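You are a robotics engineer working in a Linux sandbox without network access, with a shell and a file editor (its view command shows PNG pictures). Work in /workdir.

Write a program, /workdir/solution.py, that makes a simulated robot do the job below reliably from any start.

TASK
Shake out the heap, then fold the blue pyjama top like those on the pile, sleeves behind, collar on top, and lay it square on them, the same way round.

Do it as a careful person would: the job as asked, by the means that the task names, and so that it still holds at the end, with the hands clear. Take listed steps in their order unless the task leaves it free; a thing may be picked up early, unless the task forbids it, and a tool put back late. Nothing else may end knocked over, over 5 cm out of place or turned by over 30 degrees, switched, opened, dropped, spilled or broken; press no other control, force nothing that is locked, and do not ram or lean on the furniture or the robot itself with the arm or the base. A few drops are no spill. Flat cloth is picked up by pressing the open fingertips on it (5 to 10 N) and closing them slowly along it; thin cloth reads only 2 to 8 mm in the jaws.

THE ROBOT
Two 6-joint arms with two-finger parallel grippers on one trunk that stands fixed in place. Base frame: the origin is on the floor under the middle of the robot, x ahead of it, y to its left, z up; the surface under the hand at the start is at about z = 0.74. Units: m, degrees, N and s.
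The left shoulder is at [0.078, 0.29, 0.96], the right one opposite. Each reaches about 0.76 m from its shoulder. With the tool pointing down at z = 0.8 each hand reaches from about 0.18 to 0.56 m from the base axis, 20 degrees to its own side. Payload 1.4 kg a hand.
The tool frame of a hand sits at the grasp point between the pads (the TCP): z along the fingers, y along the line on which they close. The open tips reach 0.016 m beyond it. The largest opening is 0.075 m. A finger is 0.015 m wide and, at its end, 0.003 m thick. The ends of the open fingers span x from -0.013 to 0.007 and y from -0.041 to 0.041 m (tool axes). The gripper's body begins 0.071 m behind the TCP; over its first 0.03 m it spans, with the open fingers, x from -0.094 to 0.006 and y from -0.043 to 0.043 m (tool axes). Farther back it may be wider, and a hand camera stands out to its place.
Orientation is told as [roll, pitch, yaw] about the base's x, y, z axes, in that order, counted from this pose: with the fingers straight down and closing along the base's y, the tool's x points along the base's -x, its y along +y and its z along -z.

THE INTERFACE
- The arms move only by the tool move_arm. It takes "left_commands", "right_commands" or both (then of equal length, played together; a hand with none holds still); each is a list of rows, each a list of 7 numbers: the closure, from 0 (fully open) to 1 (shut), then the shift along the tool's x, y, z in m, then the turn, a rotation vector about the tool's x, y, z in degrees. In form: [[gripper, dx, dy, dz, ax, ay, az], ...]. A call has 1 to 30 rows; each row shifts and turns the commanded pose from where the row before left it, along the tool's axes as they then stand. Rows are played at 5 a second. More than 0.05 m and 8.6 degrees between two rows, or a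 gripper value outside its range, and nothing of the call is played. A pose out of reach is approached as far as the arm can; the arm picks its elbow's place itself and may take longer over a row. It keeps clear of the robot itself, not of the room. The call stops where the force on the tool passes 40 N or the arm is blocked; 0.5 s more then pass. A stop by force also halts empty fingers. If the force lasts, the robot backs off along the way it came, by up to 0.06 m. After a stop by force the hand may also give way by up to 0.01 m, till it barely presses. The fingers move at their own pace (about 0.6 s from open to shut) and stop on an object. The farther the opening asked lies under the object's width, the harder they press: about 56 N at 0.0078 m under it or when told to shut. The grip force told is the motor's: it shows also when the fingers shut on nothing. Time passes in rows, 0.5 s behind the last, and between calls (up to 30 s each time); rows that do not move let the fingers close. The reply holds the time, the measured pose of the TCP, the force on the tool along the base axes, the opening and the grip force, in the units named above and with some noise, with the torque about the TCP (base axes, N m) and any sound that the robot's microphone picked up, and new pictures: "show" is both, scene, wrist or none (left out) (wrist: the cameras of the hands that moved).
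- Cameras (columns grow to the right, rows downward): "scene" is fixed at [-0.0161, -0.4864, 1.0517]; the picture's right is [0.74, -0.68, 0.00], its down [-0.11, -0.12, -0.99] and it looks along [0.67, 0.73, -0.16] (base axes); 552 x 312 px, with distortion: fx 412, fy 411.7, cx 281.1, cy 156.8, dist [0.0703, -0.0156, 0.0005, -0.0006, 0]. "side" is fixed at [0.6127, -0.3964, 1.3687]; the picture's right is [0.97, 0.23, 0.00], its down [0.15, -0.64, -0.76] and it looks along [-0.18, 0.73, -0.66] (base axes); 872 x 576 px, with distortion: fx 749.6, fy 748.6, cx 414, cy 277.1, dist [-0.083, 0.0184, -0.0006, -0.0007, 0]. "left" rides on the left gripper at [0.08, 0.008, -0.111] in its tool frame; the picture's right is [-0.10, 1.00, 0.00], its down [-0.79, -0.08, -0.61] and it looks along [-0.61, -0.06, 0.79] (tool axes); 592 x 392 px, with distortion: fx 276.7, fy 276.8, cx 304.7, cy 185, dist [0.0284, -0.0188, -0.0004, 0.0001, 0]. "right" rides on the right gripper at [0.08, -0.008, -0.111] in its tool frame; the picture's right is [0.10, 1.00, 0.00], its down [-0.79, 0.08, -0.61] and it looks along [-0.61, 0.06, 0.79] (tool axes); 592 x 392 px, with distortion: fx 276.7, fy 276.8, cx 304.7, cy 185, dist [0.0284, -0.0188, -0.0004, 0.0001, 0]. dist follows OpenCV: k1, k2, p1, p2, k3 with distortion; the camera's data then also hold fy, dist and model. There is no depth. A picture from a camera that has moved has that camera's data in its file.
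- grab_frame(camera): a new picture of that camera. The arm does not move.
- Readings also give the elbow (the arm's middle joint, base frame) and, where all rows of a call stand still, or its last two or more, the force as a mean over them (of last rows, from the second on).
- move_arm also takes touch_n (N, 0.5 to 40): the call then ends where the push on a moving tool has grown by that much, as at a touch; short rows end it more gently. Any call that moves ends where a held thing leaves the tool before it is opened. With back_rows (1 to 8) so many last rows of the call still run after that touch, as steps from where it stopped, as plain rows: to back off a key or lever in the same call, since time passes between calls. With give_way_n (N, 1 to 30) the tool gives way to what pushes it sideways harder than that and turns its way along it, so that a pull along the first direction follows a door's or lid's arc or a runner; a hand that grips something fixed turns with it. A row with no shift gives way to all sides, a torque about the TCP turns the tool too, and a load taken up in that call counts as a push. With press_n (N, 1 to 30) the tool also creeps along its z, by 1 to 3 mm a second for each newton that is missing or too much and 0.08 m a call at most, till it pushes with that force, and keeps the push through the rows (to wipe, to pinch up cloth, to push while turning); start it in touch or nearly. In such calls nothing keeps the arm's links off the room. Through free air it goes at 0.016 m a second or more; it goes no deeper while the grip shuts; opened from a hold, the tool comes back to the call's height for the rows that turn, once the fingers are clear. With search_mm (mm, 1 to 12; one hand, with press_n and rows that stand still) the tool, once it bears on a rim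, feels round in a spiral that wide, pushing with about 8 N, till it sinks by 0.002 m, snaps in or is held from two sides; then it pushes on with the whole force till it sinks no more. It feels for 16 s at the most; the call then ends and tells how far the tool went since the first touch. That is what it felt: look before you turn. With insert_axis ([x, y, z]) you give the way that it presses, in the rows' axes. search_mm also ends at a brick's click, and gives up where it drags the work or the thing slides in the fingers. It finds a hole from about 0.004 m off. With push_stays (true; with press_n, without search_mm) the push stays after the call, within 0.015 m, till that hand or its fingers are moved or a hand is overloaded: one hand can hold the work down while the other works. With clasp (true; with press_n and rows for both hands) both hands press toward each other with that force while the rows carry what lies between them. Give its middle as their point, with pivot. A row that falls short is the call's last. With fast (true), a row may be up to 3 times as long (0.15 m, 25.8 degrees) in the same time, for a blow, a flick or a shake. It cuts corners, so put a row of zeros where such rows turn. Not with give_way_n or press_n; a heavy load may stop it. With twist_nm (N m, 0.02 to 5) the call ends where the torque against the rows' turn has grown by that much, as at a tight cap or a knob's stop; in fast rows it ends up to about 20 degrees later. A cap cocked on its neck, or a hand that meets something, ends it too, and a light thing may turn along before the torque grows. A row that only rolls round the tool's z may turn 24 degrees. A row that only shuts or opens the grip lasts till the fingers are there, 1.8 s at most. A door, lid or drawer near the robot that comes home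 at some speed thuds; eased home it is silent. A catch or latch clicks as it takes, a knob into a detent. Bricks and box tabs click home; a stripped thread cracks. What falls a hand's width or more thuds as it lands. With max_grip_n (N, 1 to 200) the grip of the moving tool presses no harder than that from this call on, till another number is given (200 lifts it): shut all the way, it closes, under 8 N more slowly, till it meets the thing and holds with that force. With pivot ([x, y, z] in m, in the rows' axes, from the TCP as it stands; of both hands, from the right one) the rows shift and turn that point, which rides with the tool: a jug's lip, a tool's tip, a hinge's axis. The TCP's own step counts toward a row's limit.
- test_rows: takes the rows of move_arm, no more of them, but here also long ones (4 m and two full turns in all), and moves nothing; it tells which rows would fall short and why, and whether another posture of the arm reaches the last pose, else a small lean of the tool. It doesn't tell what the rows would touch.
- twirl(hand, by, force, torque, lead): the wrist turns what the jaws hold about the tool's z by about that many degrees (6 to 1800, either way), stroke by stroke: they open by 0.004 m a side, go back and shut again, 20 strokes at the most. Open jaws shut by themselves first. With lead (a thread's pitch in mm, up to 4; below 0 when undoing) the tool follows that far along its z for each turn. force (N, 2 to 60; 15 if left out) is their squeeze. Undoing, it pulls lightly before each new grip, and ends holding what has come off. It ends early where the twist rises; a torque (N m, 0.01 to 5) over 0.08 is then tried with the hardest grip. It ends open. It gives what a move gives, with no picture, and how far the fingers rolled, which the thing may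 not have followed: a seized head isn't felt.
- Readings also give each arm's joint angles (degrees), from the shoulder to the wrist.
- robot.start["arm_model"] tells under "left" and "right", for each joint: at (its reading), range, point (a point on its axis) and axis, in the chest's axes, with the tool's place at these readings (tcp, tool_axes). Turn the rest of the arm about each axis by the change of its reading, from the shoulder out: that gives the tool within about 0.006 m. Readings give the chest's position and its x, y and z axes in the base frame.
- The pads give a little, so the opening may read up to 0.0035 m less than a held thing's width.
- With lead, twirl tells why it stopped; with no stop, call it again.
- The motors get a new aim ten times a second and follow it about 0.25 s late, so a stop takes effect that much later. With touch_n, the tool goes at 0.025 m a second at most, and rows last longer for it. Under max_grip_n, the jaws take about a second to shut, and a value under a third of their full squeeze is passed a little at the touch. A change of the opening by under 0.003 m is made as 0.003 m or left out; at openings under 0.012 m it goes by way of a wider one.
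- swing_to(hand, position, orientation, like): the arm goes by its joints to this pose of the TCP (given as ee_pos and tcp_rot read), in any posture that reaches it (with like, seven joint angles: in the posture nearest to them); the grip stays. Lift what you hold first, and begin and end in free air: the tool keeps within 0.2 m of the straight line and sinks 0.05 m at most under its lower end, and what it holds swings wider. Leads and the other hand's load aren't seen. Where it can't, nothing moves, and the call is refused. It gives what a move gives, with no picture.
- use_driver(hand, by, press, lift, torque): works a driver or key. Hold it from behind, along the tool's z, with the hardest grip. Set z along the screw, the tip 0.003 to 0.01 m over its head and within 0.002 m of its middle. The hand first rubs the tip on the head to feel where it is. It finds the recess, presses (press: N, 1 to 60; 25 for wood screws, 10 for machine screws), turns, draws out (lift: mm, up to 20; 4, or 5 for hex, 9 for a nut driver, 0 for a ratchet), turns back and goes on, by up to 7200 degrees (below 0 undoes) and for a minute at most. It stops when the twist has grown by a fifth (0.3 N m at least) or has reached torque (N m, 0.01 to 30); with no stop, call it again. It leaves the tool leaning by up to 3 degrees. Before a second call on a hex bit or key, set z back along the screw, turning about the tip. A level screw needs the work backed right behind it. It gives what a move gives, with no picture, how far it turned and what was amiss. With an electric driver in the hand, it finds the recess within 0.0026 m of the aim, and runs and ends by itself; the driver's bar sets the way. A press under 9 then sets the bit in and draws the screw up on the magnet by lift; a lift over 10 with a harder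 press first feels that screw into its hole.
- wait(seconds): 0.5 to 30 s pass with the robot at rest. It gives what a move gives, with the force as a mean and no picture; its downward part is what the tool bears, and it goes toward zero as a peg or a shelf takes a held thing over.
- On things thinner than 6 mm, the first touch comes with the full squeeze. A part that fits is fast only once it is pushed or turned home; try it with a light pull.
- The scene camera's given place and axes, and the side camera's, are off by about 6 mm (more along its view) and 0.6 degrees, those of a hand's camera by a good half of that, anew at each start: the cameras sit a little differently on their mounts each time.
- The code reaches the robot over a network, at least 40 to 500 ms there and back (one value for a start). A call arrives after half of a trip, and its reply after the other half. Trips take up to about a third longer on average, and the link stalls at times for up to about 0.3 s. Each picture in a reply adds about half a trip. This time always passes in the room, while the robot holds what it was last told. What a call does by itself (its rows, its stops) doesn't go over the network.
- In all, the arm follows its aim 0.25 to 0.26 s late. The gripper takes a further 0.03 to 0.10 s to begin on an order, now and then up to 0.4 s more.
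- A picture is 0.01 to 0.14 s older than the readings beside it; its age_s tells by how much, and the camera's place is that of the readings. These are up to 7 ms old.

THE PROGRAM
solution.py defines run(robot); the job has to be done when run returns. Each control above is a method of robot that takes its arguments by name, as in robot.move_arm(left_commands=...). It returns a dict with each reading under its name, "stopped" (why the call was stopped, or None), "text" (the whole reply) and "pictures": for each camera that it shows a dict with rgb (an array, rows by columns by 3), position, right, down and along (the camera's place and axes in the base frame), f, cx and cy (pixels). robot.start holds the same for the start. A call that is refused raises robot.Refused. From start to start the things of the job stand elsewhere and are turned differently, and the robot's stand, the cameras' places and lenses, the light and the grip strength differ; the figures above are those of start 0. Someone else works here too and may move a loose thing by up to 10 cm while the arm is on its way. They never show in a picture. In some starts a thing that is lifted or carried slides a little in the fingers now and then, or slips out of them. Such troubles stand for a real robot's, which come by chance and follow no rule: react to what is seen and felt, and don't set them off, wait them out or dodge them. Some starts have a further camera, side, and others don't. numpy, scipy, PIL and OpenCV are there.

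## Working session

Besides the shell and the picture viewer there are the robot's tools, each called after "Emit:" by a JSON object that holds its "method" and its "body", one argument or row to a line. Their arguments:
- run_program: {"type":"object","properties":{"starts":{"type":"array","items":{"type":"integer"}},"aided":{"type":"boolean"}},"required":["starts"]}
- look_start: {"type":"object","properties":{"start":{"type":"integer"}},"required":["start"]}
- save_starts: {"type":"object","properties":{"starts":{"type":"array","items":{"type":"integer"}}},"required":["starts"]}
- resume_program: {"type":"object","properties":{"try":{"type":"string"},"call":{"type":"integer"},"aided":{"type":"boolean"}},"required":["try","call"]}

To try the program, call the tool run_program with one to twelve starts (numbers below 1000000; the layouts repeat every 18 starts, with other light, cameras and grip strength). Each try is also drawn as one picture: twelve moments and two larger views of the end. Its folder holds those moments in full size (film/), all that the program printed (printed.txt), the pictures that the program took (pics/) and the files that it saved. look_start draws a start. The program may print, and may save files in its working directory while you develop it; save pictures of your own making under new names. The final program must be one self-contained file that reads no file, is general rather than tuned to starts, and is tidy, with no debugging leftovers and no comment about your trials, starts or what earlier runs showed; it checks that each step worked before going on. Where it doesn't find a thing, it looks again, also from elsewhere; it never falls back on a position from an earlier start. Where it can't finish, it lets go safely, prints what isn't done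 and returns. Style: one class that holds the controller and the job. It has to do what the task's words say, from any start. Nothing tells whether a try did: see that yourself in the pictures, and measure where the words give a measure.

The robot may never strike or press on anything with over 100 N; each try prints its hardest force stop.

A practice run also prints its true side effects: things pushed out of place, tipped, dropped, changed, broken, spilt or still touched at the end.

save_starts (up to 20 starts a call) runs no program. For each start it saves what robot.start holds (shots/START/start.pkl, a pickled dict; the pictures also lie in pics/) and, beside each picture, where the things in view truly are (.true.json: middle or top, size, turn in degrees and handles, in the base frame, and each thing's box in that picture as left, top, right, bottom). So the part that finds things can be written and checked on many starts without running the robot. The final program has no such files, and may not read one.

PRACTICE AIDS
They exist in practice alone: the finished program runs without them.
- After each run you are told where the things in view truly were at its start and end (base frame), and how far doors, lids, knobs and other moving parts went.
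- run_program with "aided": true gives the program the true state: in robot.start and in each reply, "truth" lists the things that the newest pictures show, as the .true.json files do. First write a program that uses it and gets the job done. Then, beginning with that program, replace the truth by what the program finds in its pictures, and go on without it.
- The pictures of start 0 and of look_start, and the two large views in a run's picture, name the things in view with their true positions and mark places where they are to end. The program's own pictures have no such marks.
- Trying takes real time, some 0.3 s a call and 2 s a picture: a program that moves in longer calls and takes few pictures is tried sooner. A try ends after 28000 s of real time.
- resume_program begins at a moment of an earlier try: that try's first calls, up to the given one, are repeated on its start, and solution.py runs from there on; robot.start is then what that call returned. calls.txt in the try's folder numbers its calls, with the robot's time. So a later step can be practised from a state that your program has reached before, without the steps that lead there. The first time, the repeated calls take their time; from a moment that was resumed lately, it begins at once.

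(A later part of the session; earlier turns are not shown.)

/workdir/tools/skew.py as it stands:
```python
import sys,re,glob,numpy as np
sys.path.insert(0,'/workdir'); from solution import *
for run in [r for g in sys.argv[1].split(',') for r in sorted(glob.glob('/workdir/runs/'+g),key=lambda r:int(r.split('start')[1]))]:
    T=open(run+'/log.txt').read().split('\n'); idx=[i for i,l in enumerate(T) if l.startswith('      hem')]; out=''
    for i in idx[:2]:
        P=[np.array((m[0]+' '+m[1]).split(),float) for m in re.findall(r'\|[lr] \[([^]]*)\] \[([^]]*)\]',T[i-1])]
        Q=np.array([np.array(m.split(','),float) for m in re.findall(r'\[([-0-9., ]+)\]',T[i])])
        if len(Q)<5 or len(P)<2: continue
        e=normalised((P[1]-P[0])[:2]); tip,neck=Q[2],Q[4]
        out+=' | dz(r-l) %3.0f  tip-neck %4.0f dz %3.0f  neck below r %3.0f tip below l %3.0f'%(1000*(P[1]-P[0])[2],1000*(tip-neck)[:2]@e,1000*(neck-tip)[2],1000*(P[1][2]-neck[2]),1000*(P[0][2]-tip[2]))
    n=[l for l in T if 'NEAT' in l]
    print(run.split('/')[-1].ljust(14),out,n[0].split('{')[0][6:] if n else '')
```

Emit:
{"method": "run_program", "body": {
  "starts": [35,38,40,27,29,31,32,33,36,30,42,26],
  "aided": true
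}}

```text
start 35: the program ran to its end; ended at 167 s after 85 calls; force stops 0; side effects: none; picture: runs/023_start35/film.png
truly, at the start (base frame, m): blue pyjama top middle [0.45, 0.125, 0.742], its own corners (two of the hem, then the upper outer ends) [[0.222, 0.295, 0.742], [0.216, -0.038, 0.742], [0.56, -0.13, 0.743], [0.569, 0.375, 0.743]], the middle of its top edge [0.653, 0.121, 0.742], 100% lying open; folded green pyjama top middle [0.417, -0.326, 0.771], turned -123.0 degrees; folded red pyjama top middle [0.415, -0.318, 0.75], turned -125.0 degrees
truly, at the end (base frame, m): blue pyjama top middle [0.396, -0.316, 0.796], its own corners (two of the hem, then the upper outer ends) [[0.51, -0.338, 0.783], [0.451, -0.381, 0.783], [0.42, -0.29, 0.782], [0.431, -0.314, 0.787]], the middle of its top edge [0.491, -0.374, 0.786], 29% lying open; folded green pyjama top middle [0.417, -0.326, 0.771], turned -123.0 degrees; folded red pyjama top middle [0.415, -0.318, 0.75], turned -125.0 degrees
truly, parts that move: bathroom door lever turns from 0 (shut) to 40 (open) degrees: -0 at the start, -0 to -0 on the way, -0 at the end
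real 1643

start 38: the program ran to its end; ended at 169 s after 104 calls; force stops 0; side effects: none; picture: runs/023_start38/film.png
truly, at the start (base frame, m): blue pyjama top middle [0.463, 0.007, 0.742], its own corners (two of the hem, then the upper outer ends) [[0.238, 0.182, 0.742], [0.225, -0.151, 0.742], [0.568, -0.25, 0.743], [0.588, 0.254, 0.743]], the middle of its top edge [0.666, -0.001, 0.742], 100% lying open; folded green pyjama top middle [0.511, -0.429, 0.771], turned -82.0 degrees; folded red pyjama top middle [0.511, -0.42, 0.75], turned -84.0 degrees
truly, at the end (base frame, m): blue pyjama top middle [0.494, -0.412, 0.792], its own corners (two of the hem, then the upper outer ends) [[0.572, -0.322, 0.783], [0.598, -0.413, 0.783], [0.497, -0.374, 0.783], [0.523, -0.42, 0.787]], the middle of its top edge [0.602, -0.38, 0.787], 30% lying open; folded green pyjama top middle [0.502, -0.415, 0.771], turned -76.0 degrees; folded red pyjama top middle [0.498, -0.412, 0.75], turned -74.0 degrees
real 1583

start 40: the program ran to its end; ended at 194 s after 104 calls; force stops 0; side effects: none; picture: runs/023_start40/film.png
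truly, at the start (base frame, m): blue pyjama top middle [0.451, -0.032, 0.742], its own corners (two of the hem, then the upper outer ends) [[0.223, 0.139, 0.742], [0.216, -0.194, 0.742], [0.56, -0.287, 0.743], [0.571, 0.218, 0.743]], the middle of its top edge [0.654, -0.037, 0.742], 100% lying open; folded green pyjama top middle [0.454, -0.495, 0.771], turned -110.0 degrees; folded red pyjama top middle [0.452, -0.489, 0.75], turned -112.0 degrees
truly, at the end (base frame, m): blue pyjama top middle [0.413, -0.473, 0.793], its own corners (two of the hem, then the upper outer ends) [[0.519, -0.48, 0.783], [0.489, -0.535, 0.783], [0.412, -0.447, 0.783], [0.443, -0.501, 0.783]], the middle of its top edge [0.516, -0.517, 0.787], 31% lying open; folded green pyjama top middle [0.43, -0.481, 0.771], turned -115.0 degrees; folded red pyjama top middle [0.423, -0.479, 0.75], turned -113.0 degrees
real 1632

start 27: the program ran to its end; ended at 216 s after 103 calls; force stops 0; side effects: none; picture: runs/023_start27/film.png
truly, at the start (base frame, m): blue pyjama top middle [0.499, 0.022, 0.742], its own corners (two of the hem, then the upper outer ends) [[0.268, 0.19, 0.742], [0.267, -0.143, 0.742], [0.612, -0.231, 0.743], [0.615, 0.274, 0.743]], the middle of its top edge [0.702, 0.021, 0.742], 100% lying open; folded green pyjama top middle [0.49, -0.398, 0.771], turned -87.0 degrees; folded red pyjama top middle [0.489, -0.394, 0.75], turned -90.0 degrees
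truly, at the end (base frame, m): blue pyjama top middle [0.473, -0.391, 0.792], its own corners (two of the hem, then the upper outer ends) [[0.558, -0.348, 0.783], [0.587, -0.411, 0.783], [0.497, -0.354, 0.783], [0.496, -0.417, 0.787]], the middle of its top edge [0.583, -0.369, 0.788], 30% lying open; folded green pyjama top middle [0.481, -0.386, 0.771], turned -84.0 degrees; folded red pyjama top middle [0.481, -0.381, 0.75], turned -83.0 degrees
real 1761

start 29: the program ran to its end; ended at 223 s after 112 calls; force stops 0; side effects: none; picture: runs/023_start29/film.png
truly, at the start (base frame, m): blue pyjama top middle [0.506, 0.033, 0.742], its own corners (two of the hem, then the upper outer ends) [[0.271, 0.194, 0.742], [0.278, -0.139, 0.742], [0.626, -0.217, 0.743], [0.613, 0.287, 0.741]], the middle of its top edge [0.709, 0.037, 0.742], 100% lying open; folded green pyjama top middle [0.513, -0.405, 0.771], turned -100.0 degrees; folded red pyjama top middle [0.511, -0.405, 0.75], turned -103.0 degrees
truly, at the end (base frame, m): blue pyjama top middle [0.489, -0.394, 0.793], its own corners (two of the hem, then the upper outer ends) [[0.592, -0.361, 0.783], [0.581, -0.44, 0.783], [0.512, -0.363, 0.783], [0.503, -0.421, 0.791]], the middle of its top edge [0.596, -0.398, 0.786], 30% lying open; folded green pyjama top middle [0.504, -0.397, 0.771], turned -97.0 degrees; folded red pyjama top middle [0.5, -0.403, 0.75], turned -96.0 degrees
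real 1761

start 31: the program ran to its end; ended at 193 s after 103 calls; force stops 0; side effects: none; picture: runs/023_start31/film.png
truly, at the start (base frame, m): blue pyjama top middle [0.474, 0.042, 0.742], its own corners (two of the hem, then the upper outer ends) [[0.245, 0.211, 0.742], [0.241, -0.122, 0.742], [0.586, -0.212, 0.743], [0.592, 0.293, 0.743]], the middle of its top edge [0.677, 0.039, 0.742], 100% lying open; folded green pyjama top middle [0.461, -0.388, 0.771], turned -70.0 degrees; folded red pyjama top middle [0.458, -0.383, 0.75], turned -73.0 degrees
truly, at the end (base frame, m): blue pyjama top middle [0.452, -0.388, 0.793], its own corners (two of the hem, then the upper outer ends) [[0.524, -0.307, 0.783], [0.562, -0.384, 0.783], [0.473, -0.346, 0.783], [0.476, -0.398, 0.798]], the middle of its top edge [0.551, -0.341, 0.788], 29% lying open; folded green pyjama top middle [0.461, -0.379, 0.771], turned -69.0 degrees; folded red pyjama top middle [0.458, -0.383, 0.75], turned -68.0 degrees
real 1707

start 32: the program ran to its end; ended at 178 s after 103 calls; force stops 0; side effects: none; picture: runs/023_start32/film.png
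truly, at the start (base frame, m): blue pyjama top middle [0.469, -0.07, 0.742], its own corners (two of the hem, then the upper outer ends) [[0.241, 0.101, 0.742], [0.234, -0.232, 0.742], [0.578, -0.325, 0.743], [0.589, 0.179, 0.743]], the middle of its top edge [0.672, -0.075, 0.742], 100% lying open; folded green pyjama top middle [0.458, -0.477, 0.771], turned -110.0 degrees; folded red pyjama top middle [0.457, -0.47, 0.75], turned -113.0 degrees
truly, at the end (base frame, m): blue pyjama top middle [0.436, -0.463, 0.793], its own corners (two of the hem, then the upper outer ends) [[0.552, -0.448, 0.783], [0.523, -0.533, 0.783], [0.466, -0.44, 0.783], [0.453, -0.493, 0.788]], the middle of its top edge [0.539, -0.495, 0.789], 30% lying open; folded green pyjama top middle [0.439, -0.464, 0.771], turned -113.0 degrees; folded red pyjama top middle [0.433, -0.462, 0.75], turned -111.0 degrees
real 1680

start 33: the program ran to its end; ended at 192 s after 104 calls; force stops 0; side effects: none; picture: runs/023_start33/film.png
truly, at the start (base frame, m): blue pyjama top middle [0.463, 0.074, 0.742], its own corners (two of the hem, then the upper outer ends) [[0.234, 0.244, 0.742], [0.229, -0.089, 0.742], [0.574, -0.18, 0.743], [0.582, 0.324, 0.743]], the middle of its top edge [0.666, 0.07, 0.742], 100% lying open; folded green pyjama top middle [0.474, -0.341, 0.771], turned -89.0 degrees; folded red pyjama top middle [0.473, -0.338, 0.75], turned -92.0 degrees
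truly, at the end (base frame, m): blue pyjama top middle [0.454, -0.333, 0.793], its own corners (two of the hem, then the upper outer ends) [[0.545, -0.28, 0.783], [0.548, -0.344, 0.783], [0.46, -0.302, 0.783], [0.484, -0.348, 0.793]], the middle of its top edge [0.565, -0.308, 0.785], 30% lying open; folded green pyjama top middle [0.476, -0.327, 0.771], turned -83.0 degrees; folded red pyjama top middle [0.475, -0.322, 0.75], turned -82.0 degrees
real 1655

start 36: the program ran to its end; ended at 173 s after 109 calls; force stops 0; side effects: none; picture: runs/023_start36/film.png
truly, at the start (base frame, m): blue pyjama top middle [0.513, 0.102, 0.742], its own corners (two of the hem, then the upper outer ends) [[0.283, 0.27, 0.742], [0.28, -0.063, 0.742], [0.626, -0.151, 0.743], [0.63, 0.353, 0.743]], the middle of its top edge [0.716, 0.1, 0.742], 100% lying open
truly, at the end (base frame, m): blue pyjama top middle [0.441, -0.396, 0.795], its own corners (two of the hem, then the upper outer ends) [[0.535, -0.321, 0.783], [0.542, -0.416, 0.783], [0.473, -0.372, 0.783], [0.486, -0.394, 0.794]], the middle of its top edge [0.541, -0.362, 0.785], 29% lying open; folded green pyjama top middle [0.447, -0.397, 0.771], turned -80.0 degrees; folded red pyjama top middle [0.445, -0.393, 0.75], turned -80.0 degrees; bathroom door lever middle [0.088, -0.719, 1.021], turned to -0.0 degrees (shut 0.0, open 40.0)
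truly, parts that move: bathroom door lever turns from 0 (shut) to 40 (open) degrees: -0 at the start, -0 to -0 on the way, -0 at the end
real 1592

start 30: the program ran to its end; ended at 208 s after 108 calls; force stops 0; side effects: none; picture: runs/023_start30/film.png
truly, at the start (base frame, m): blue pyjama top middle [0.411, 0.009, 0.742], its own corners (two of the hem, then the upper outer ends) [[0.187, 0.185, 0.742], [0.173, -0.148, 0.742], [0.515, -0.248, 0.743], [0.536, 0.256, 0.743]], the middle of its top edge [0.614, 0.0, 0.742], 100% lying open; folded green pyjama top middle [0.338, -0.496, 0.771], turned -100.0 degrees; folded red pyjama top middle [0.337, -0.497, 0.75], turned -102.0 degrees
truly, at the end (base frame, m): blue pyjama top middle [0.327, -0.49, 0.795], its own corners (two of the hem, then the upper outer ends) [[0.395, -0.432, 0.783], [0.429, -0.562, 0.778], [0.383, -0.46, 0.783], [0.342, -0.491, 0.787]], the middle of its top edge [0.425, -0.525, 0.787], 29% lying open; folded green pyjama top middle [0.327, -0.489, 0.771], turned -107.0 degrees; folded red pyjama top middle [0.32, -0.491, 0.75], turned -109.0 degrees
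real 1703

start 42: the program ran to its end; ended at 187 s after 103 calls; force stops 0; side effects: none; picture: runs/023_start42/film.png
truly, at the start (base frame, m): blue pyjama top middle [0.409, 0.086, 0.742], its own corners (two of the hem, then the upper outer ends) [[0.17, 0.242, 0.742], [0.186, -0.091, 0.742], [0.536, -0.161, 0.743], [0.512, 0.344, 0.743]], the middle of its top edge [0.612, 0.096, 0.742], 100% lying open; folded green pyjama top middle [0.333, -0.392, 0.771], turned -86.0 degrees; folded red pyjama top middle [0.333, -0.386, 0.75], turned -89.0 degrees
truly, at the end (base frame, m): blue pyjama top middle [0.328, -0.394, 0.795], its own corners (two of the hem, then the upper outer ends) [[0.423, -0.338, 0.783], [0.421, -0.411, 0.783], [0.369, -0.371, 0.783], [0.361, -0.408, 0.797]], the middle of its top edge [0.437, -0.373, 0.785], 30% lying open; folded green pyjama top middle [0.34, -0.39, 0.771], turned -83.0 degrees; folded red pyjama top middle [0.345, -0.39, 0.75], turned -88.0 degrees
truly, parts that move: bathroom door lever turns from 0 (shut) to 40 (open) degrees: -0 at the start, -0 to -0 on the way, -0 at the end
Not done: the blue top is on the pile, but does not lie square on it
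real 1610

start 26: the program ran to its end; ended at 180 s after 103 calls; force stops 0; side effects: none; picture: runs/023_start26/film.png
truly, at the start (base frame, m): blue pyjama top middle [0.46, 0.018, 0.742], its own corners (two of the hem, then the upper outer ends) [[0.23, 0.186, 0.742], [0.227, -0.147, 0.742], [0.573, -0.235, 0.743], [0.577, 0.269, 0.743]], the middle of its top edge [0.663, 0.016, 0.742], 100% lying open; folded green pyjama top middle [0.364, -0.424, 0.771], turned -82.0 degrees; folded red pyjama top middle [0.364, -0.416, 0.75], turned -84.0 degrees
truly, at the end (base frame, m): blue pyjama top middle [0.366, -0.423, 0.793], its own corners (two of the hem, then the upper outer ends) [[0.445, -0.344, 0.783], [0.493, -0.449, 0.782], [0.403, -0.386, 0.783], [0.39, -0.438, 0.787]], the middle of its top edge [0.465, -0.393, 0.79], 29% lying open; folded green pyjama top middle [0.367, -0.422, 0.771], turned -79.0 degrees; folded red pyjama top middle [0.372, -0.417, 0.75], turned -83.0 degrees
real 1542
```

```bash
cd /workdir; grep -H -E "STOP|Not done" runs/023_start*/log.txt | sed -E 's/\|l.*STOP/ STOP/' | cut -c1-260; python3 tools/skew.py '023_*' | cut -c1-14,84-220; python3 tools/corn.py '023_*'; python3 tools/hang.py '023_start*' 1,2; cp tmp/a.png tmp/b.png; python3 tools/top.py '023_start*' laid
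```

```text
runs/023_start36/log.txt:#14 66s carry n14 STRAIN 130@((12), (18))  STOP None [('right hand out of reach, approached as far as the arm can', "row 11 (row 11: the arm would meet the robot's body; short by 0.001 m and 4.0 degrees)")]
runs/023_start36/log.txt:#15 68s carry n13 STRAIN 125@((11), (18))  STOP None [('right hand out of reach, approached as far as the arm can', "row 10 (row 10: the arm would meet the robot's body; short by 0.002 m and 6.0 degrees)")]
runs/023_start36/log.txt:#16 72s carry n21 STRAIN 133@((18), (18))  STOP None [('right hand out of reach, approached as far as the arm can', "row 17 (row 17: the arm would meet the robot's body; short by 0.001 m and 5.0 degrees)")]
runs/023_start42/log.txt:Not done: the blue top is on the pile, but does not lie square on it
023_start26   24 | dz(r-l)  -3  tip-neck  -70 dz 255  neck below r  62 tip below l 320  True [-0.001 -0.017  0.009  0.011] -0.2 
023_start27   22 | dz(r-l)   3  tip-neck  -79 dz 253  neck below r  70 tip below l 320  True [-0.008 -0.018  0.013  0.008] 2.3 
023_start29   24 | dz(r-l)  -4  tip-neck  -95 dz 247  neck below r  68 tip below l 319  True [-0.008 -0.02  -0.001  0.017] 1.5 
023_start30   36 | dz(r-l)  -5  tip-neck  -76 dz 254  neck below r  69 tip below l 328  True [-0.002 -0.02   0.018  0.016] 3.8 
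023_start31   18 | dz(r-l)   1  tip-neck  -74 dz 254  neck below r  65 tip below l 318  True [-0.01  -0.014  0.007  0.013] -2.5 
023_start32   22 | dz(r-l)  -4  tip-neck  -98 dz 246  neck below r  67 tip below l 317  True [ 0.006 -0.012  0.016  0.018] 3.8 
023_start33   14 | dz(r-l)   5  tip-neck  -93 dz 247  neck below r  67 tip below l 309  True [-0.013 -0.02  -0.005  0.014] 3.9 
023_start35   18 | dz(r-l)   9  tip-neck  -90 dz 249  neck below r  70 tip below l 310  True [-0.013 -0.012 -0.017  0.011] 0.2 
023_start36   18 | dz(r-l)   0  tip-neck  -60 dz 260  neck below r  50 tip below l 310  True [ 0.004 -0.016  0.001  0.02 ] 2.4 
023_start38   26 | dz(r-l)   3  tip-neck  -83 dz 252  neck below r  67 tip below l 316  True [-0.006 -0.01   0.011  0.024] 4.9 
023_start40   26 | dz(r-l)   2  tip-neck -116 dz 237  neck below r  79 tip below l 314  True [-0.002 -0.025 -0.003  0.023] 1.5 
023_start42   14 | dz(r-l)   4  tip-neck  -74 dz 254  neck below r  66 tip below l 316  False [-0.008 -0.026 -0.004  0.015] -3.3 
023_start26    FL   85  103 FR  118  -95 NL -101   92 NR  -97  -84 | neck  102  10 | hem   91  62  119 -51 | slv  42  28  20 -20 | top 36
023_start27    FL   86   92 FR  112  -89 NL -116   86 NR -101 -103 | neck  103   6 | hem   81  30  103 -36 | slv  19  30  12 -32 | top 31
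023_start29    FL   84   98 FR  112  -81 NL -120   98 NR  -93 -110 | neck   91  10 | hem   83  46   82 -33 | slv   4  35   2 -24 | top 37
023_start30    FL   85   86 FR  120  -92 NL -106   84 NR  -90  -82 | neck  104  -6 | hem   48  74  119 -40 | slv  45  44  15   2 | top 41
023_start31    FL   83   90 FR  102  -94 NL -115   88 NR -107  -90 | neck   98   3 | hem   85  45   92 -41 | slv  23  27   7 -23 | top 34
023_start32    FL   97  102 FR  115  -85 NL -101   93 NR  -96  -89 | neck  104  11 | hem   98  59  104 -31 | slv  15  33  24 -21 | top 38
023_start33    FL   68  101 FR   89  -87 NL -115   93 NR -115  -99 | neck   91   8 | hem   74  38   69 -26 | slv -13  27   5 -22 | top 46
023_start35    FL   82   95 FR   73 -100 NL -105   93 NR -121  -93 | neck   88   0 | hem   85  41   58 -28 | slv -17  32   5  18 | top 53
023_start36    FL   90   96 FR   98 -100 NL -108   84 NR  -89  -74 | neck   99  18 | hem  100  60   90 -35 | slv  30  20  39  -4 | top 43
023_start38    FL   90  112 FR  107  -86 NL  -99  100 NR  -79  -99 | neck  105  10 | hem   90  73   94 -21 | slv   5  41  19 -10 | top 39
023_start40    FL   83   99 FR  100  -80 NL -106   99 NR -109 -115 | neck   93   4 | hem   80  39   76 -24 | slv -31  23  20 -13 | top 34
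023_start42    FL   86   84 FR   86 -113 NL -105   98 NR -116  -60 | neck   98   5 | hem   89  41   78 -31 | slv  31  15  19 -20 | top 45
mean           FL   85   96 FR  103  -92 NL -108   92 NR -101  -91 | neck   98   7 | hem   84  51   90 -33 | slv  13  30  16 -14 | top 40
std            FL    6    7 FR   14    9 NL    6    6 NR   12   15 | neck    6   6 | hem   13  14   18   8 | slv  23   8  10  13 | top  6
```

View /workdir/tmp/a.png

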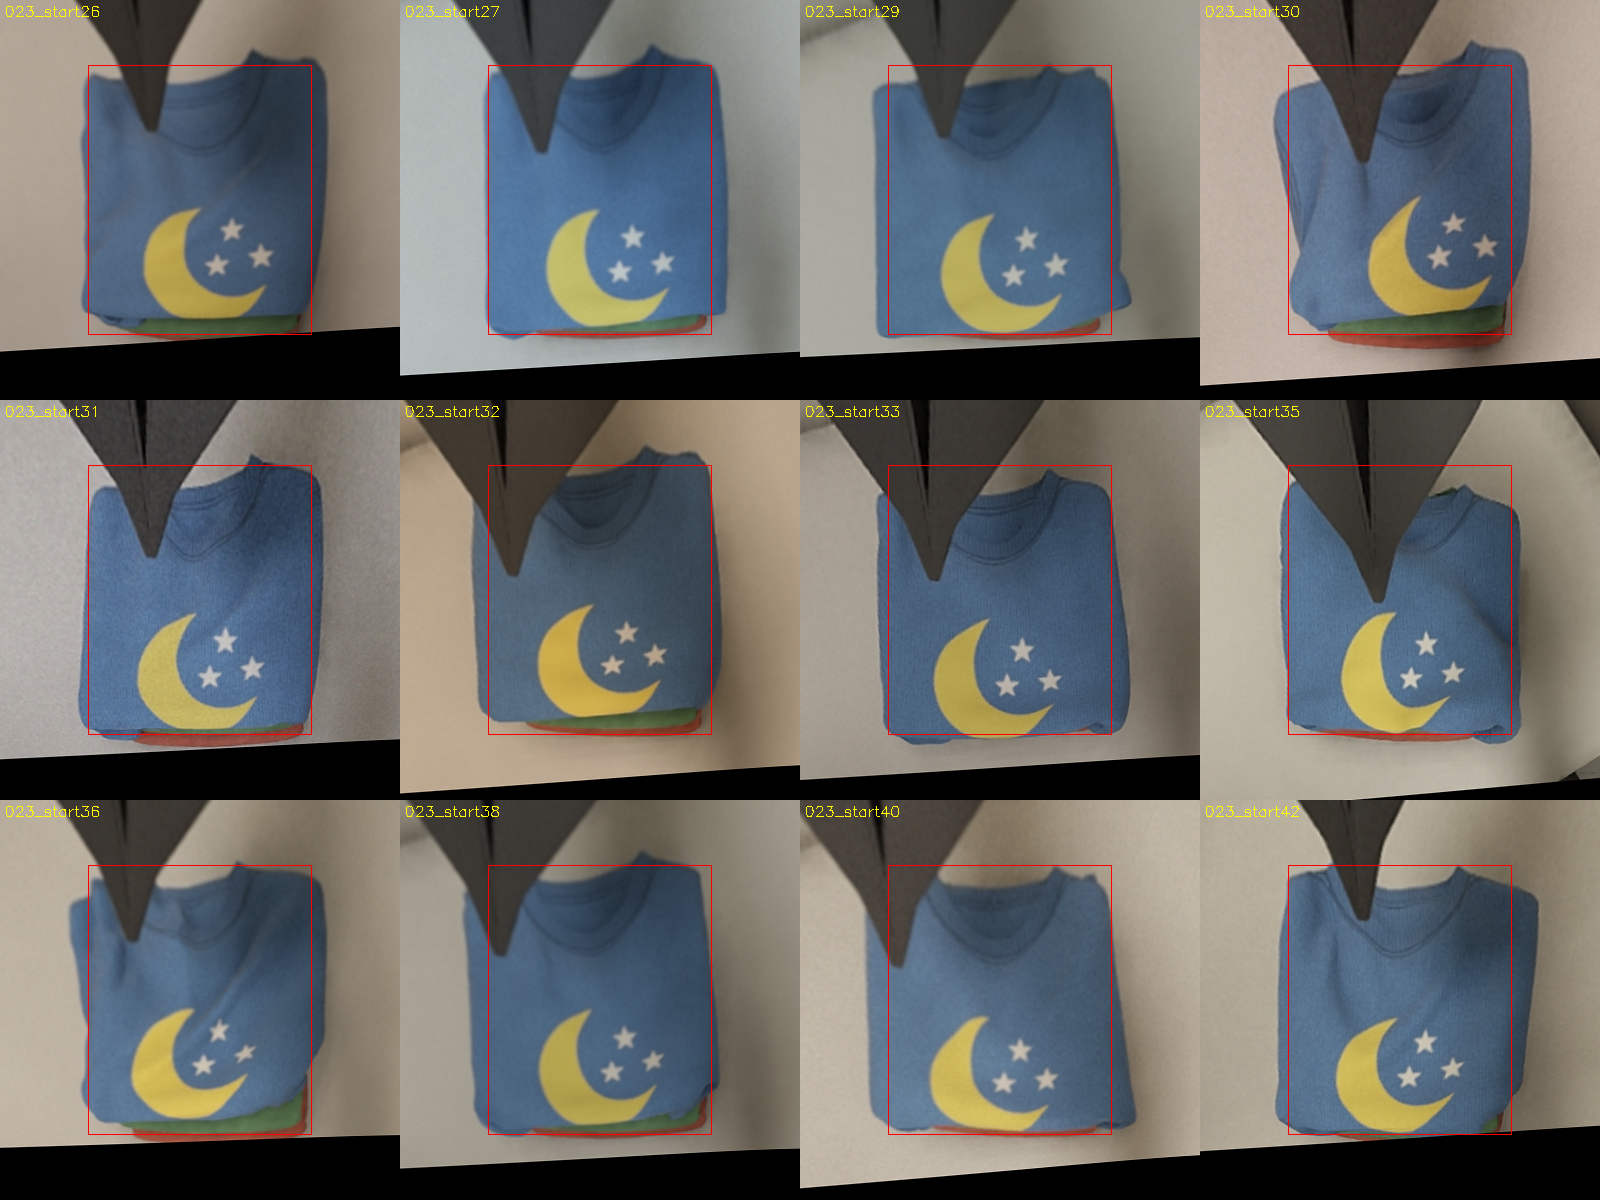

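```bash
cd /workdir && sed -n 1,48p runs/023_start36/log.txt | cut -c1-250
```

```text
VARIANT {}
  SEE blue x=0.284 y=0.105 z=0.743 heading=1.706 scale=1.000 seen=0.980 agrees=0.973 mid [0.509 0.111] [ 0.2 -0.  -0.1  0.2 -0.2  0.2] [ 0.  -0.4 -0.2 -2.3  1.5 -0.7]
  TRUE centre=[0.513, 0.102, 0.742] neck=[0.716, 0.1, 0.742] [[0.283, 0.27, 0.742], [0.28, -0.063, 0.742]] neck seen [0.718 0.118]
#1 7s look_ove n8 |l [ 0.361 -0.029  0.962] [-33.   6. -16.] e[ 1. -1.  2.] F-3 w0.0 |r [ 0.421 -0.29   1.   ] [-1.  7.  1.] e[-3. -1.  0.] F-2 w0.0
#2 10s look_ove n8 |l [0.316 0.281 0.99 ] [-1. -2. -5.] e[ 2. -0. -0.] F0 w0.0 |r [ 0.316 -0.059  0.99 ] [0. 1. 4.] e[ 2. -0.  0.] F-3 w0.0
#3 15s find_ope n22 |l [0.51  0.283 0.92 ] [87.  6.  0.] e[1. 2. 0.] F-2 w0.0 |r [ 0.505 -0.061  0.921] [ 88.   5. -12.] e[-4. -2.  1.] F-2 w0.0
  SEE blue x=0.288 y=0.111 z=0.743 heading=0.927 scale=1.001 agrees=0.977 mid [0.513 0.115] [ 1.4  0.4 -0.5  0.2 -0.2  2.1] [ 1.   0.3 -0.3 -2.8  2.1  1. ]
  TRUE centre=[0.513, 0.102, 0.742] neck=[0.716, 0.1, 0.742] [[0.283, 0.27, 0.742], [0.28, -0.063, 0.742]] neck seen [0.722 0.118]
  SEE green x=0.123 y=-0.450 z=0.777 heading=9.513 scale=0.989 crease=0.233 left=0.089 right=0.089 agrees=0.991 mid [ 0.456 -0.394]
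#4 39s take n5 |l [0.504 0.251 0.806] [91. 13.  1.] e[-2. -4.  3.] F2 w59.6 |r [ 0.512 -0.025  0.803] [91. 28. -0.] e[2. 0. 0.] F1 w60.3
   mismatch blue 0.002
#5 41s pinch n3 |l [0.504 0.25  0.763] [91. 13.  1.] e[-2. -5.  3.] F0 w59.6 |r [ 0.515 -0.024  0.76 ] [91. 28. -0.] e[ 4.  1. -0.] F2 w60.3
#6 42s pinch n1 |l [0.505 0.252 0.749] [91. 14.  0.] e[-0.  1. -1.] F2 w59.6 |r [ 0.507 -0.032  0.745] [91. 28.  1.] e[-4. -1. -5.] F-0 w60.3
#7 44s pinch n6 |l [0.505 0.255 0.742] [91. 14.  0.] e[0. 0. 3.] F12 w59.6 T0.17 |r [ 0.508 -0.027  0.742] [91. 28.  0.] e[0. 0. 3.] F9 w60.3 T0.01
#8 47s pinch n5 |l [0.508 0.254 0.743] [91. 14. -1.] e[0. 0. 3.] F10 w3.7 T-0.07 |r [ 0.511 -0.02   0.743] [91. 30. -0.] e[0. 0. 3.] F9 w4.1 T-0.06
#9 48s pinch n2 |l [0.504 0.256 0.773] [91. 14. -0.] e[-1.  1. -5.] F-2 w3.7 |r [ 0.509 -0.026  0.772] [91. 29. -0.] e[ 1.  0. -6.] F-1 w4.1
#10 51s carry n12 |l [0.464 0.254 1.056] [ 91.  13. -18.] e[-1. -3. -4.] F2 w3.7 |r [ 0.469 -0.03   1.058] [ 91.  31. -15.] e[ 1. -2. -2.] F-2 w4.1
#11 54s shake_an n8 |l [0.46  0.254 1.055] [ 90.  13. -17.] e[-5. -2. -5.] F-3 w3.7 |r [ 0.468 -0.03   1.052] [ 92.  31. -15.] e[-0. -2. -8.] F-1 w4.1
#12 59s carry n15 |l [ 0.582 -0.074  0.978] [ 17.  19. -46.] e[-4.  3. -7.] F-2 w3.7 |r [ 0.309 -0.141  0.98 ] [ 15.  29. -10.] e[ 1. -5. -5.] F-0 w4.1
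#13 63s carry n15 |l [0.553 0.068 0.822] [ 15.  12. -34.] e[-2. -1. -1.] F-1 w3.7 |r [0.273 0.008 0.824] [ 14.  26. -15.] e[-3. -2.  1.] F-1 w4.1
#14 66s carry n14 STRAIN 130@((12), (18)) |l [0.542 0.132 0.77 ] [ 13.  13. -29.] e[0. 0. 0.] F1 w3.7 |r [0.26  0.075 0.762] [ 12.  13. -10.] e[0. 0. 0.] F-1 w3.7 STOP None [('right hand out of reach, approached as far as the arm can', "row 11 (row 1
#15 68s carry n13 STRAIN 125@((11), (18)) |l [0.539 0.143 0.757] [ 12.  19. -27.] e[0. 0. 0.] F-1 w3.7 |r [0.261 0.081 0.76 ] [19. 12. -6.] e[0. 0. 0.] F-1 w3.7 STOP None [('right hand out of reach, approached as far as the arm can', "row 10 (row 10:
#16 72s carry n21 STRAIN 133@((18), (18)) |l [0.542 0.143 0.759] [  8.  24. -36.] e[0. 0. 0.] F-3 w3.7 |r [0.261 0.086 0.76 ] [  2.  11. -14.] e[0. 0. 0.] F-1 w3.7 STOP None [('right hand out of reach, approached as far as the arm can', "row 17 (row 
#17 74s release n1 STRAIN 69@((0), (18)) |l [0.543 0.144 0.759] [  8.  24. -35.] e[ 1.  0. -0.] F-1 w41.4 |r [0.261 0.086 0.76 ] [  2.  12. -14.] e[0. 0. 0.] F-1 w41.8
#18 76s release n8 STRAIN 36@((0), (18)) |l [0.542 0.173 0.869] [  7.  24. -33.] e[ 7.  1. -0.] F-1 w41.4 |r [0.256 0.118 0.869] [ 1.  1. -2.] e[ 1.  3. -1.] F-0 w41.8
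#19 81s find_hal n19 |l [0.396 0.127 0.999] [-76.   4.   4.] e[-0. -6. -1.] F2 w0.0 |r [ 0.296 -0.24   1.002] [-21.   4.   2.] e[-4. -0.  2.] F-2 w0.0
  SEE blue x=0.342 y=0.353 z=0.745 heading=-76.775 scale=0.999 crease=0.222 crease_slant=0.001 hem=0.429 hem_slant=0.030 left=0.255 left_slant=-0.018 right=0.240 right_slant=-0.135 seen=0.627 agrees=0.880 mid [0.419 0.026]
  TRUE centre=[0.417, 0.034, 0.744] neck=[0.443, -0.076, 0.745] [[0.594, -0.039, 0.742], [0.295, -0.055, 0.745]] neck seen [ 0.441 -0.069]
#20 85s look_ove n10 |l [ 0.358 -0.129  0.955] [-36.  18. -20.] e[-2.  1. -5.] F-2 w0.0 |r [ 0.364 -0.406  1.006] [ 8.  5. -5.] e[-8.  2.  6.] F-1 w0.0
  SEE green x=0.117 y=-0.447 z=0.777 heading=8.296 scale=1.000 crease=0.233 left=0.089 right=0.089 seen=0.961 agrees=0.962 mid [ 0.455 -0.397]
  TRUE centre=[0.441, -0.406, 0.771] yaw=-83.0  neck seen [ 0.547 -0.384]
  SLIDE [ 0.455 -0.397] 8 -> [ 0.44  -0.268] -9
#21 88s slide_pi n5 |r [ 0.463 -0.516  0.879] [ 7.  4. -7.] e[-7.  2.  9.] F-1 w0.0
#22 90s slide_pi n6 |r [ 0.465 -0.519  0.775] [ 8.  2. -7.] e[-5. -1. 10.] F1 w0.0
#23 94s slide_pi n17 |r [ 0.425 -0.369  0.748] [ 8. 27. -7.] e[ 1. -3. -5.] F-1 w0.0
#24 96s slide_pi n6 |r [ 0.433 -0.394  0.878] [ 7. 30. -7.] e[ 5. -2. -2.] F-2 w0.0
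#25 98s look_ove n8 |l [0.357 0.002 0.954] [-34.   4. -22.] e[ 1. -3. -6.] F2 w0.0 |r [ 0.357 -0.257  0.994] [-8.  6.  0.] e[ 1. -1. -6.] F-1 w0.0
  SEE green x=0.115 y=-0.224 z=0.777 heading=-7.979 scale=0.990 crease=0.233 left=0.089 right=0.089 seen=0.951 agrees=0.974 mid [ 0.45 -0.27]
  TRUE centre=[0.441, -0.282, 0.771] yaw=-99.0  neck seen [ 0.541 -0.283]
#26 103s find_hal n13 |l [0.392 0.133 1.   ] [-75.   6.   3.] e[-0. -6. -0.] F1 w0.0 |r [ 0.303 -0.234  0.993] [-20.   4.   2.] e[ 3.  0. -7.] F2 w0.0
  SEE blue x=0.350 y=0.361 z=0.745 heading=-78.541 scale=1.000 crease=0.227 crease_slant=-0.031 hem=0.432 hem_slant=0.014 left=0.259 left_slant=-0.015 right=0.240 right_slant=-0.135 seen=0.539 agrees=0.835 mid [0.417 0.03 ]
  TRUE centre=[0.417, 0.034, 0.744] neck=[0.443, -0.076, 0.745] [[0.594, -0.039, 0.742], [0.295, -0.055, 0.745]] neck seen [ 0.436 -0.064]
#27 106s find_hal n4 |l [0.451 0.153 1.002] [-92.   3.   8.] e[-2. -5.  2.] F-4 w0.0 |r [ 0.302 -0.23   0.994] [-20.   4.   2.] e[ 2. -0. -6.] F2 w0.0
  SEE blue x=0.340 y=0.356 z=0.745 heading=-75.481 scale=1.000 crease=0.223 crease_slant=0.018 hem=0.428 hem_slant=0.058 left=0.193 left_slant=0.205 right=0.240 right_slant=-0.135 seen=0.657 agrees=0.912 mid [0.424 0.03 ]
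  TRUE centre=[0.417, 0.034, 0.744] neck=[0.443, -0.076, 0.745] [[0.594, -0.039, 0.742], [0.295, -0.055, 0.745]] neck seen [ 0.449 -0.064]
#28 111s take n13 |l [0.498 0.152 0.808] [-76.  33.   1.] e[1. 2. 3.] F1 w60.3 |r [ 0.534 -0.005  0.803] [-78. -37.   1.] e[ 6. -5. -2.] F1 w59.9
   mismatch blue 0.009
#29 113s pinch n3 |l [0.499 0.152 0.765] [-76.  33.   1.] e[2. 3. 3.] F2 w59.9 |r [ 0.535 -0.004  0.76 ] [-78. -37.   1.] e[ 7. -4. -2.] F2 w59.9
```

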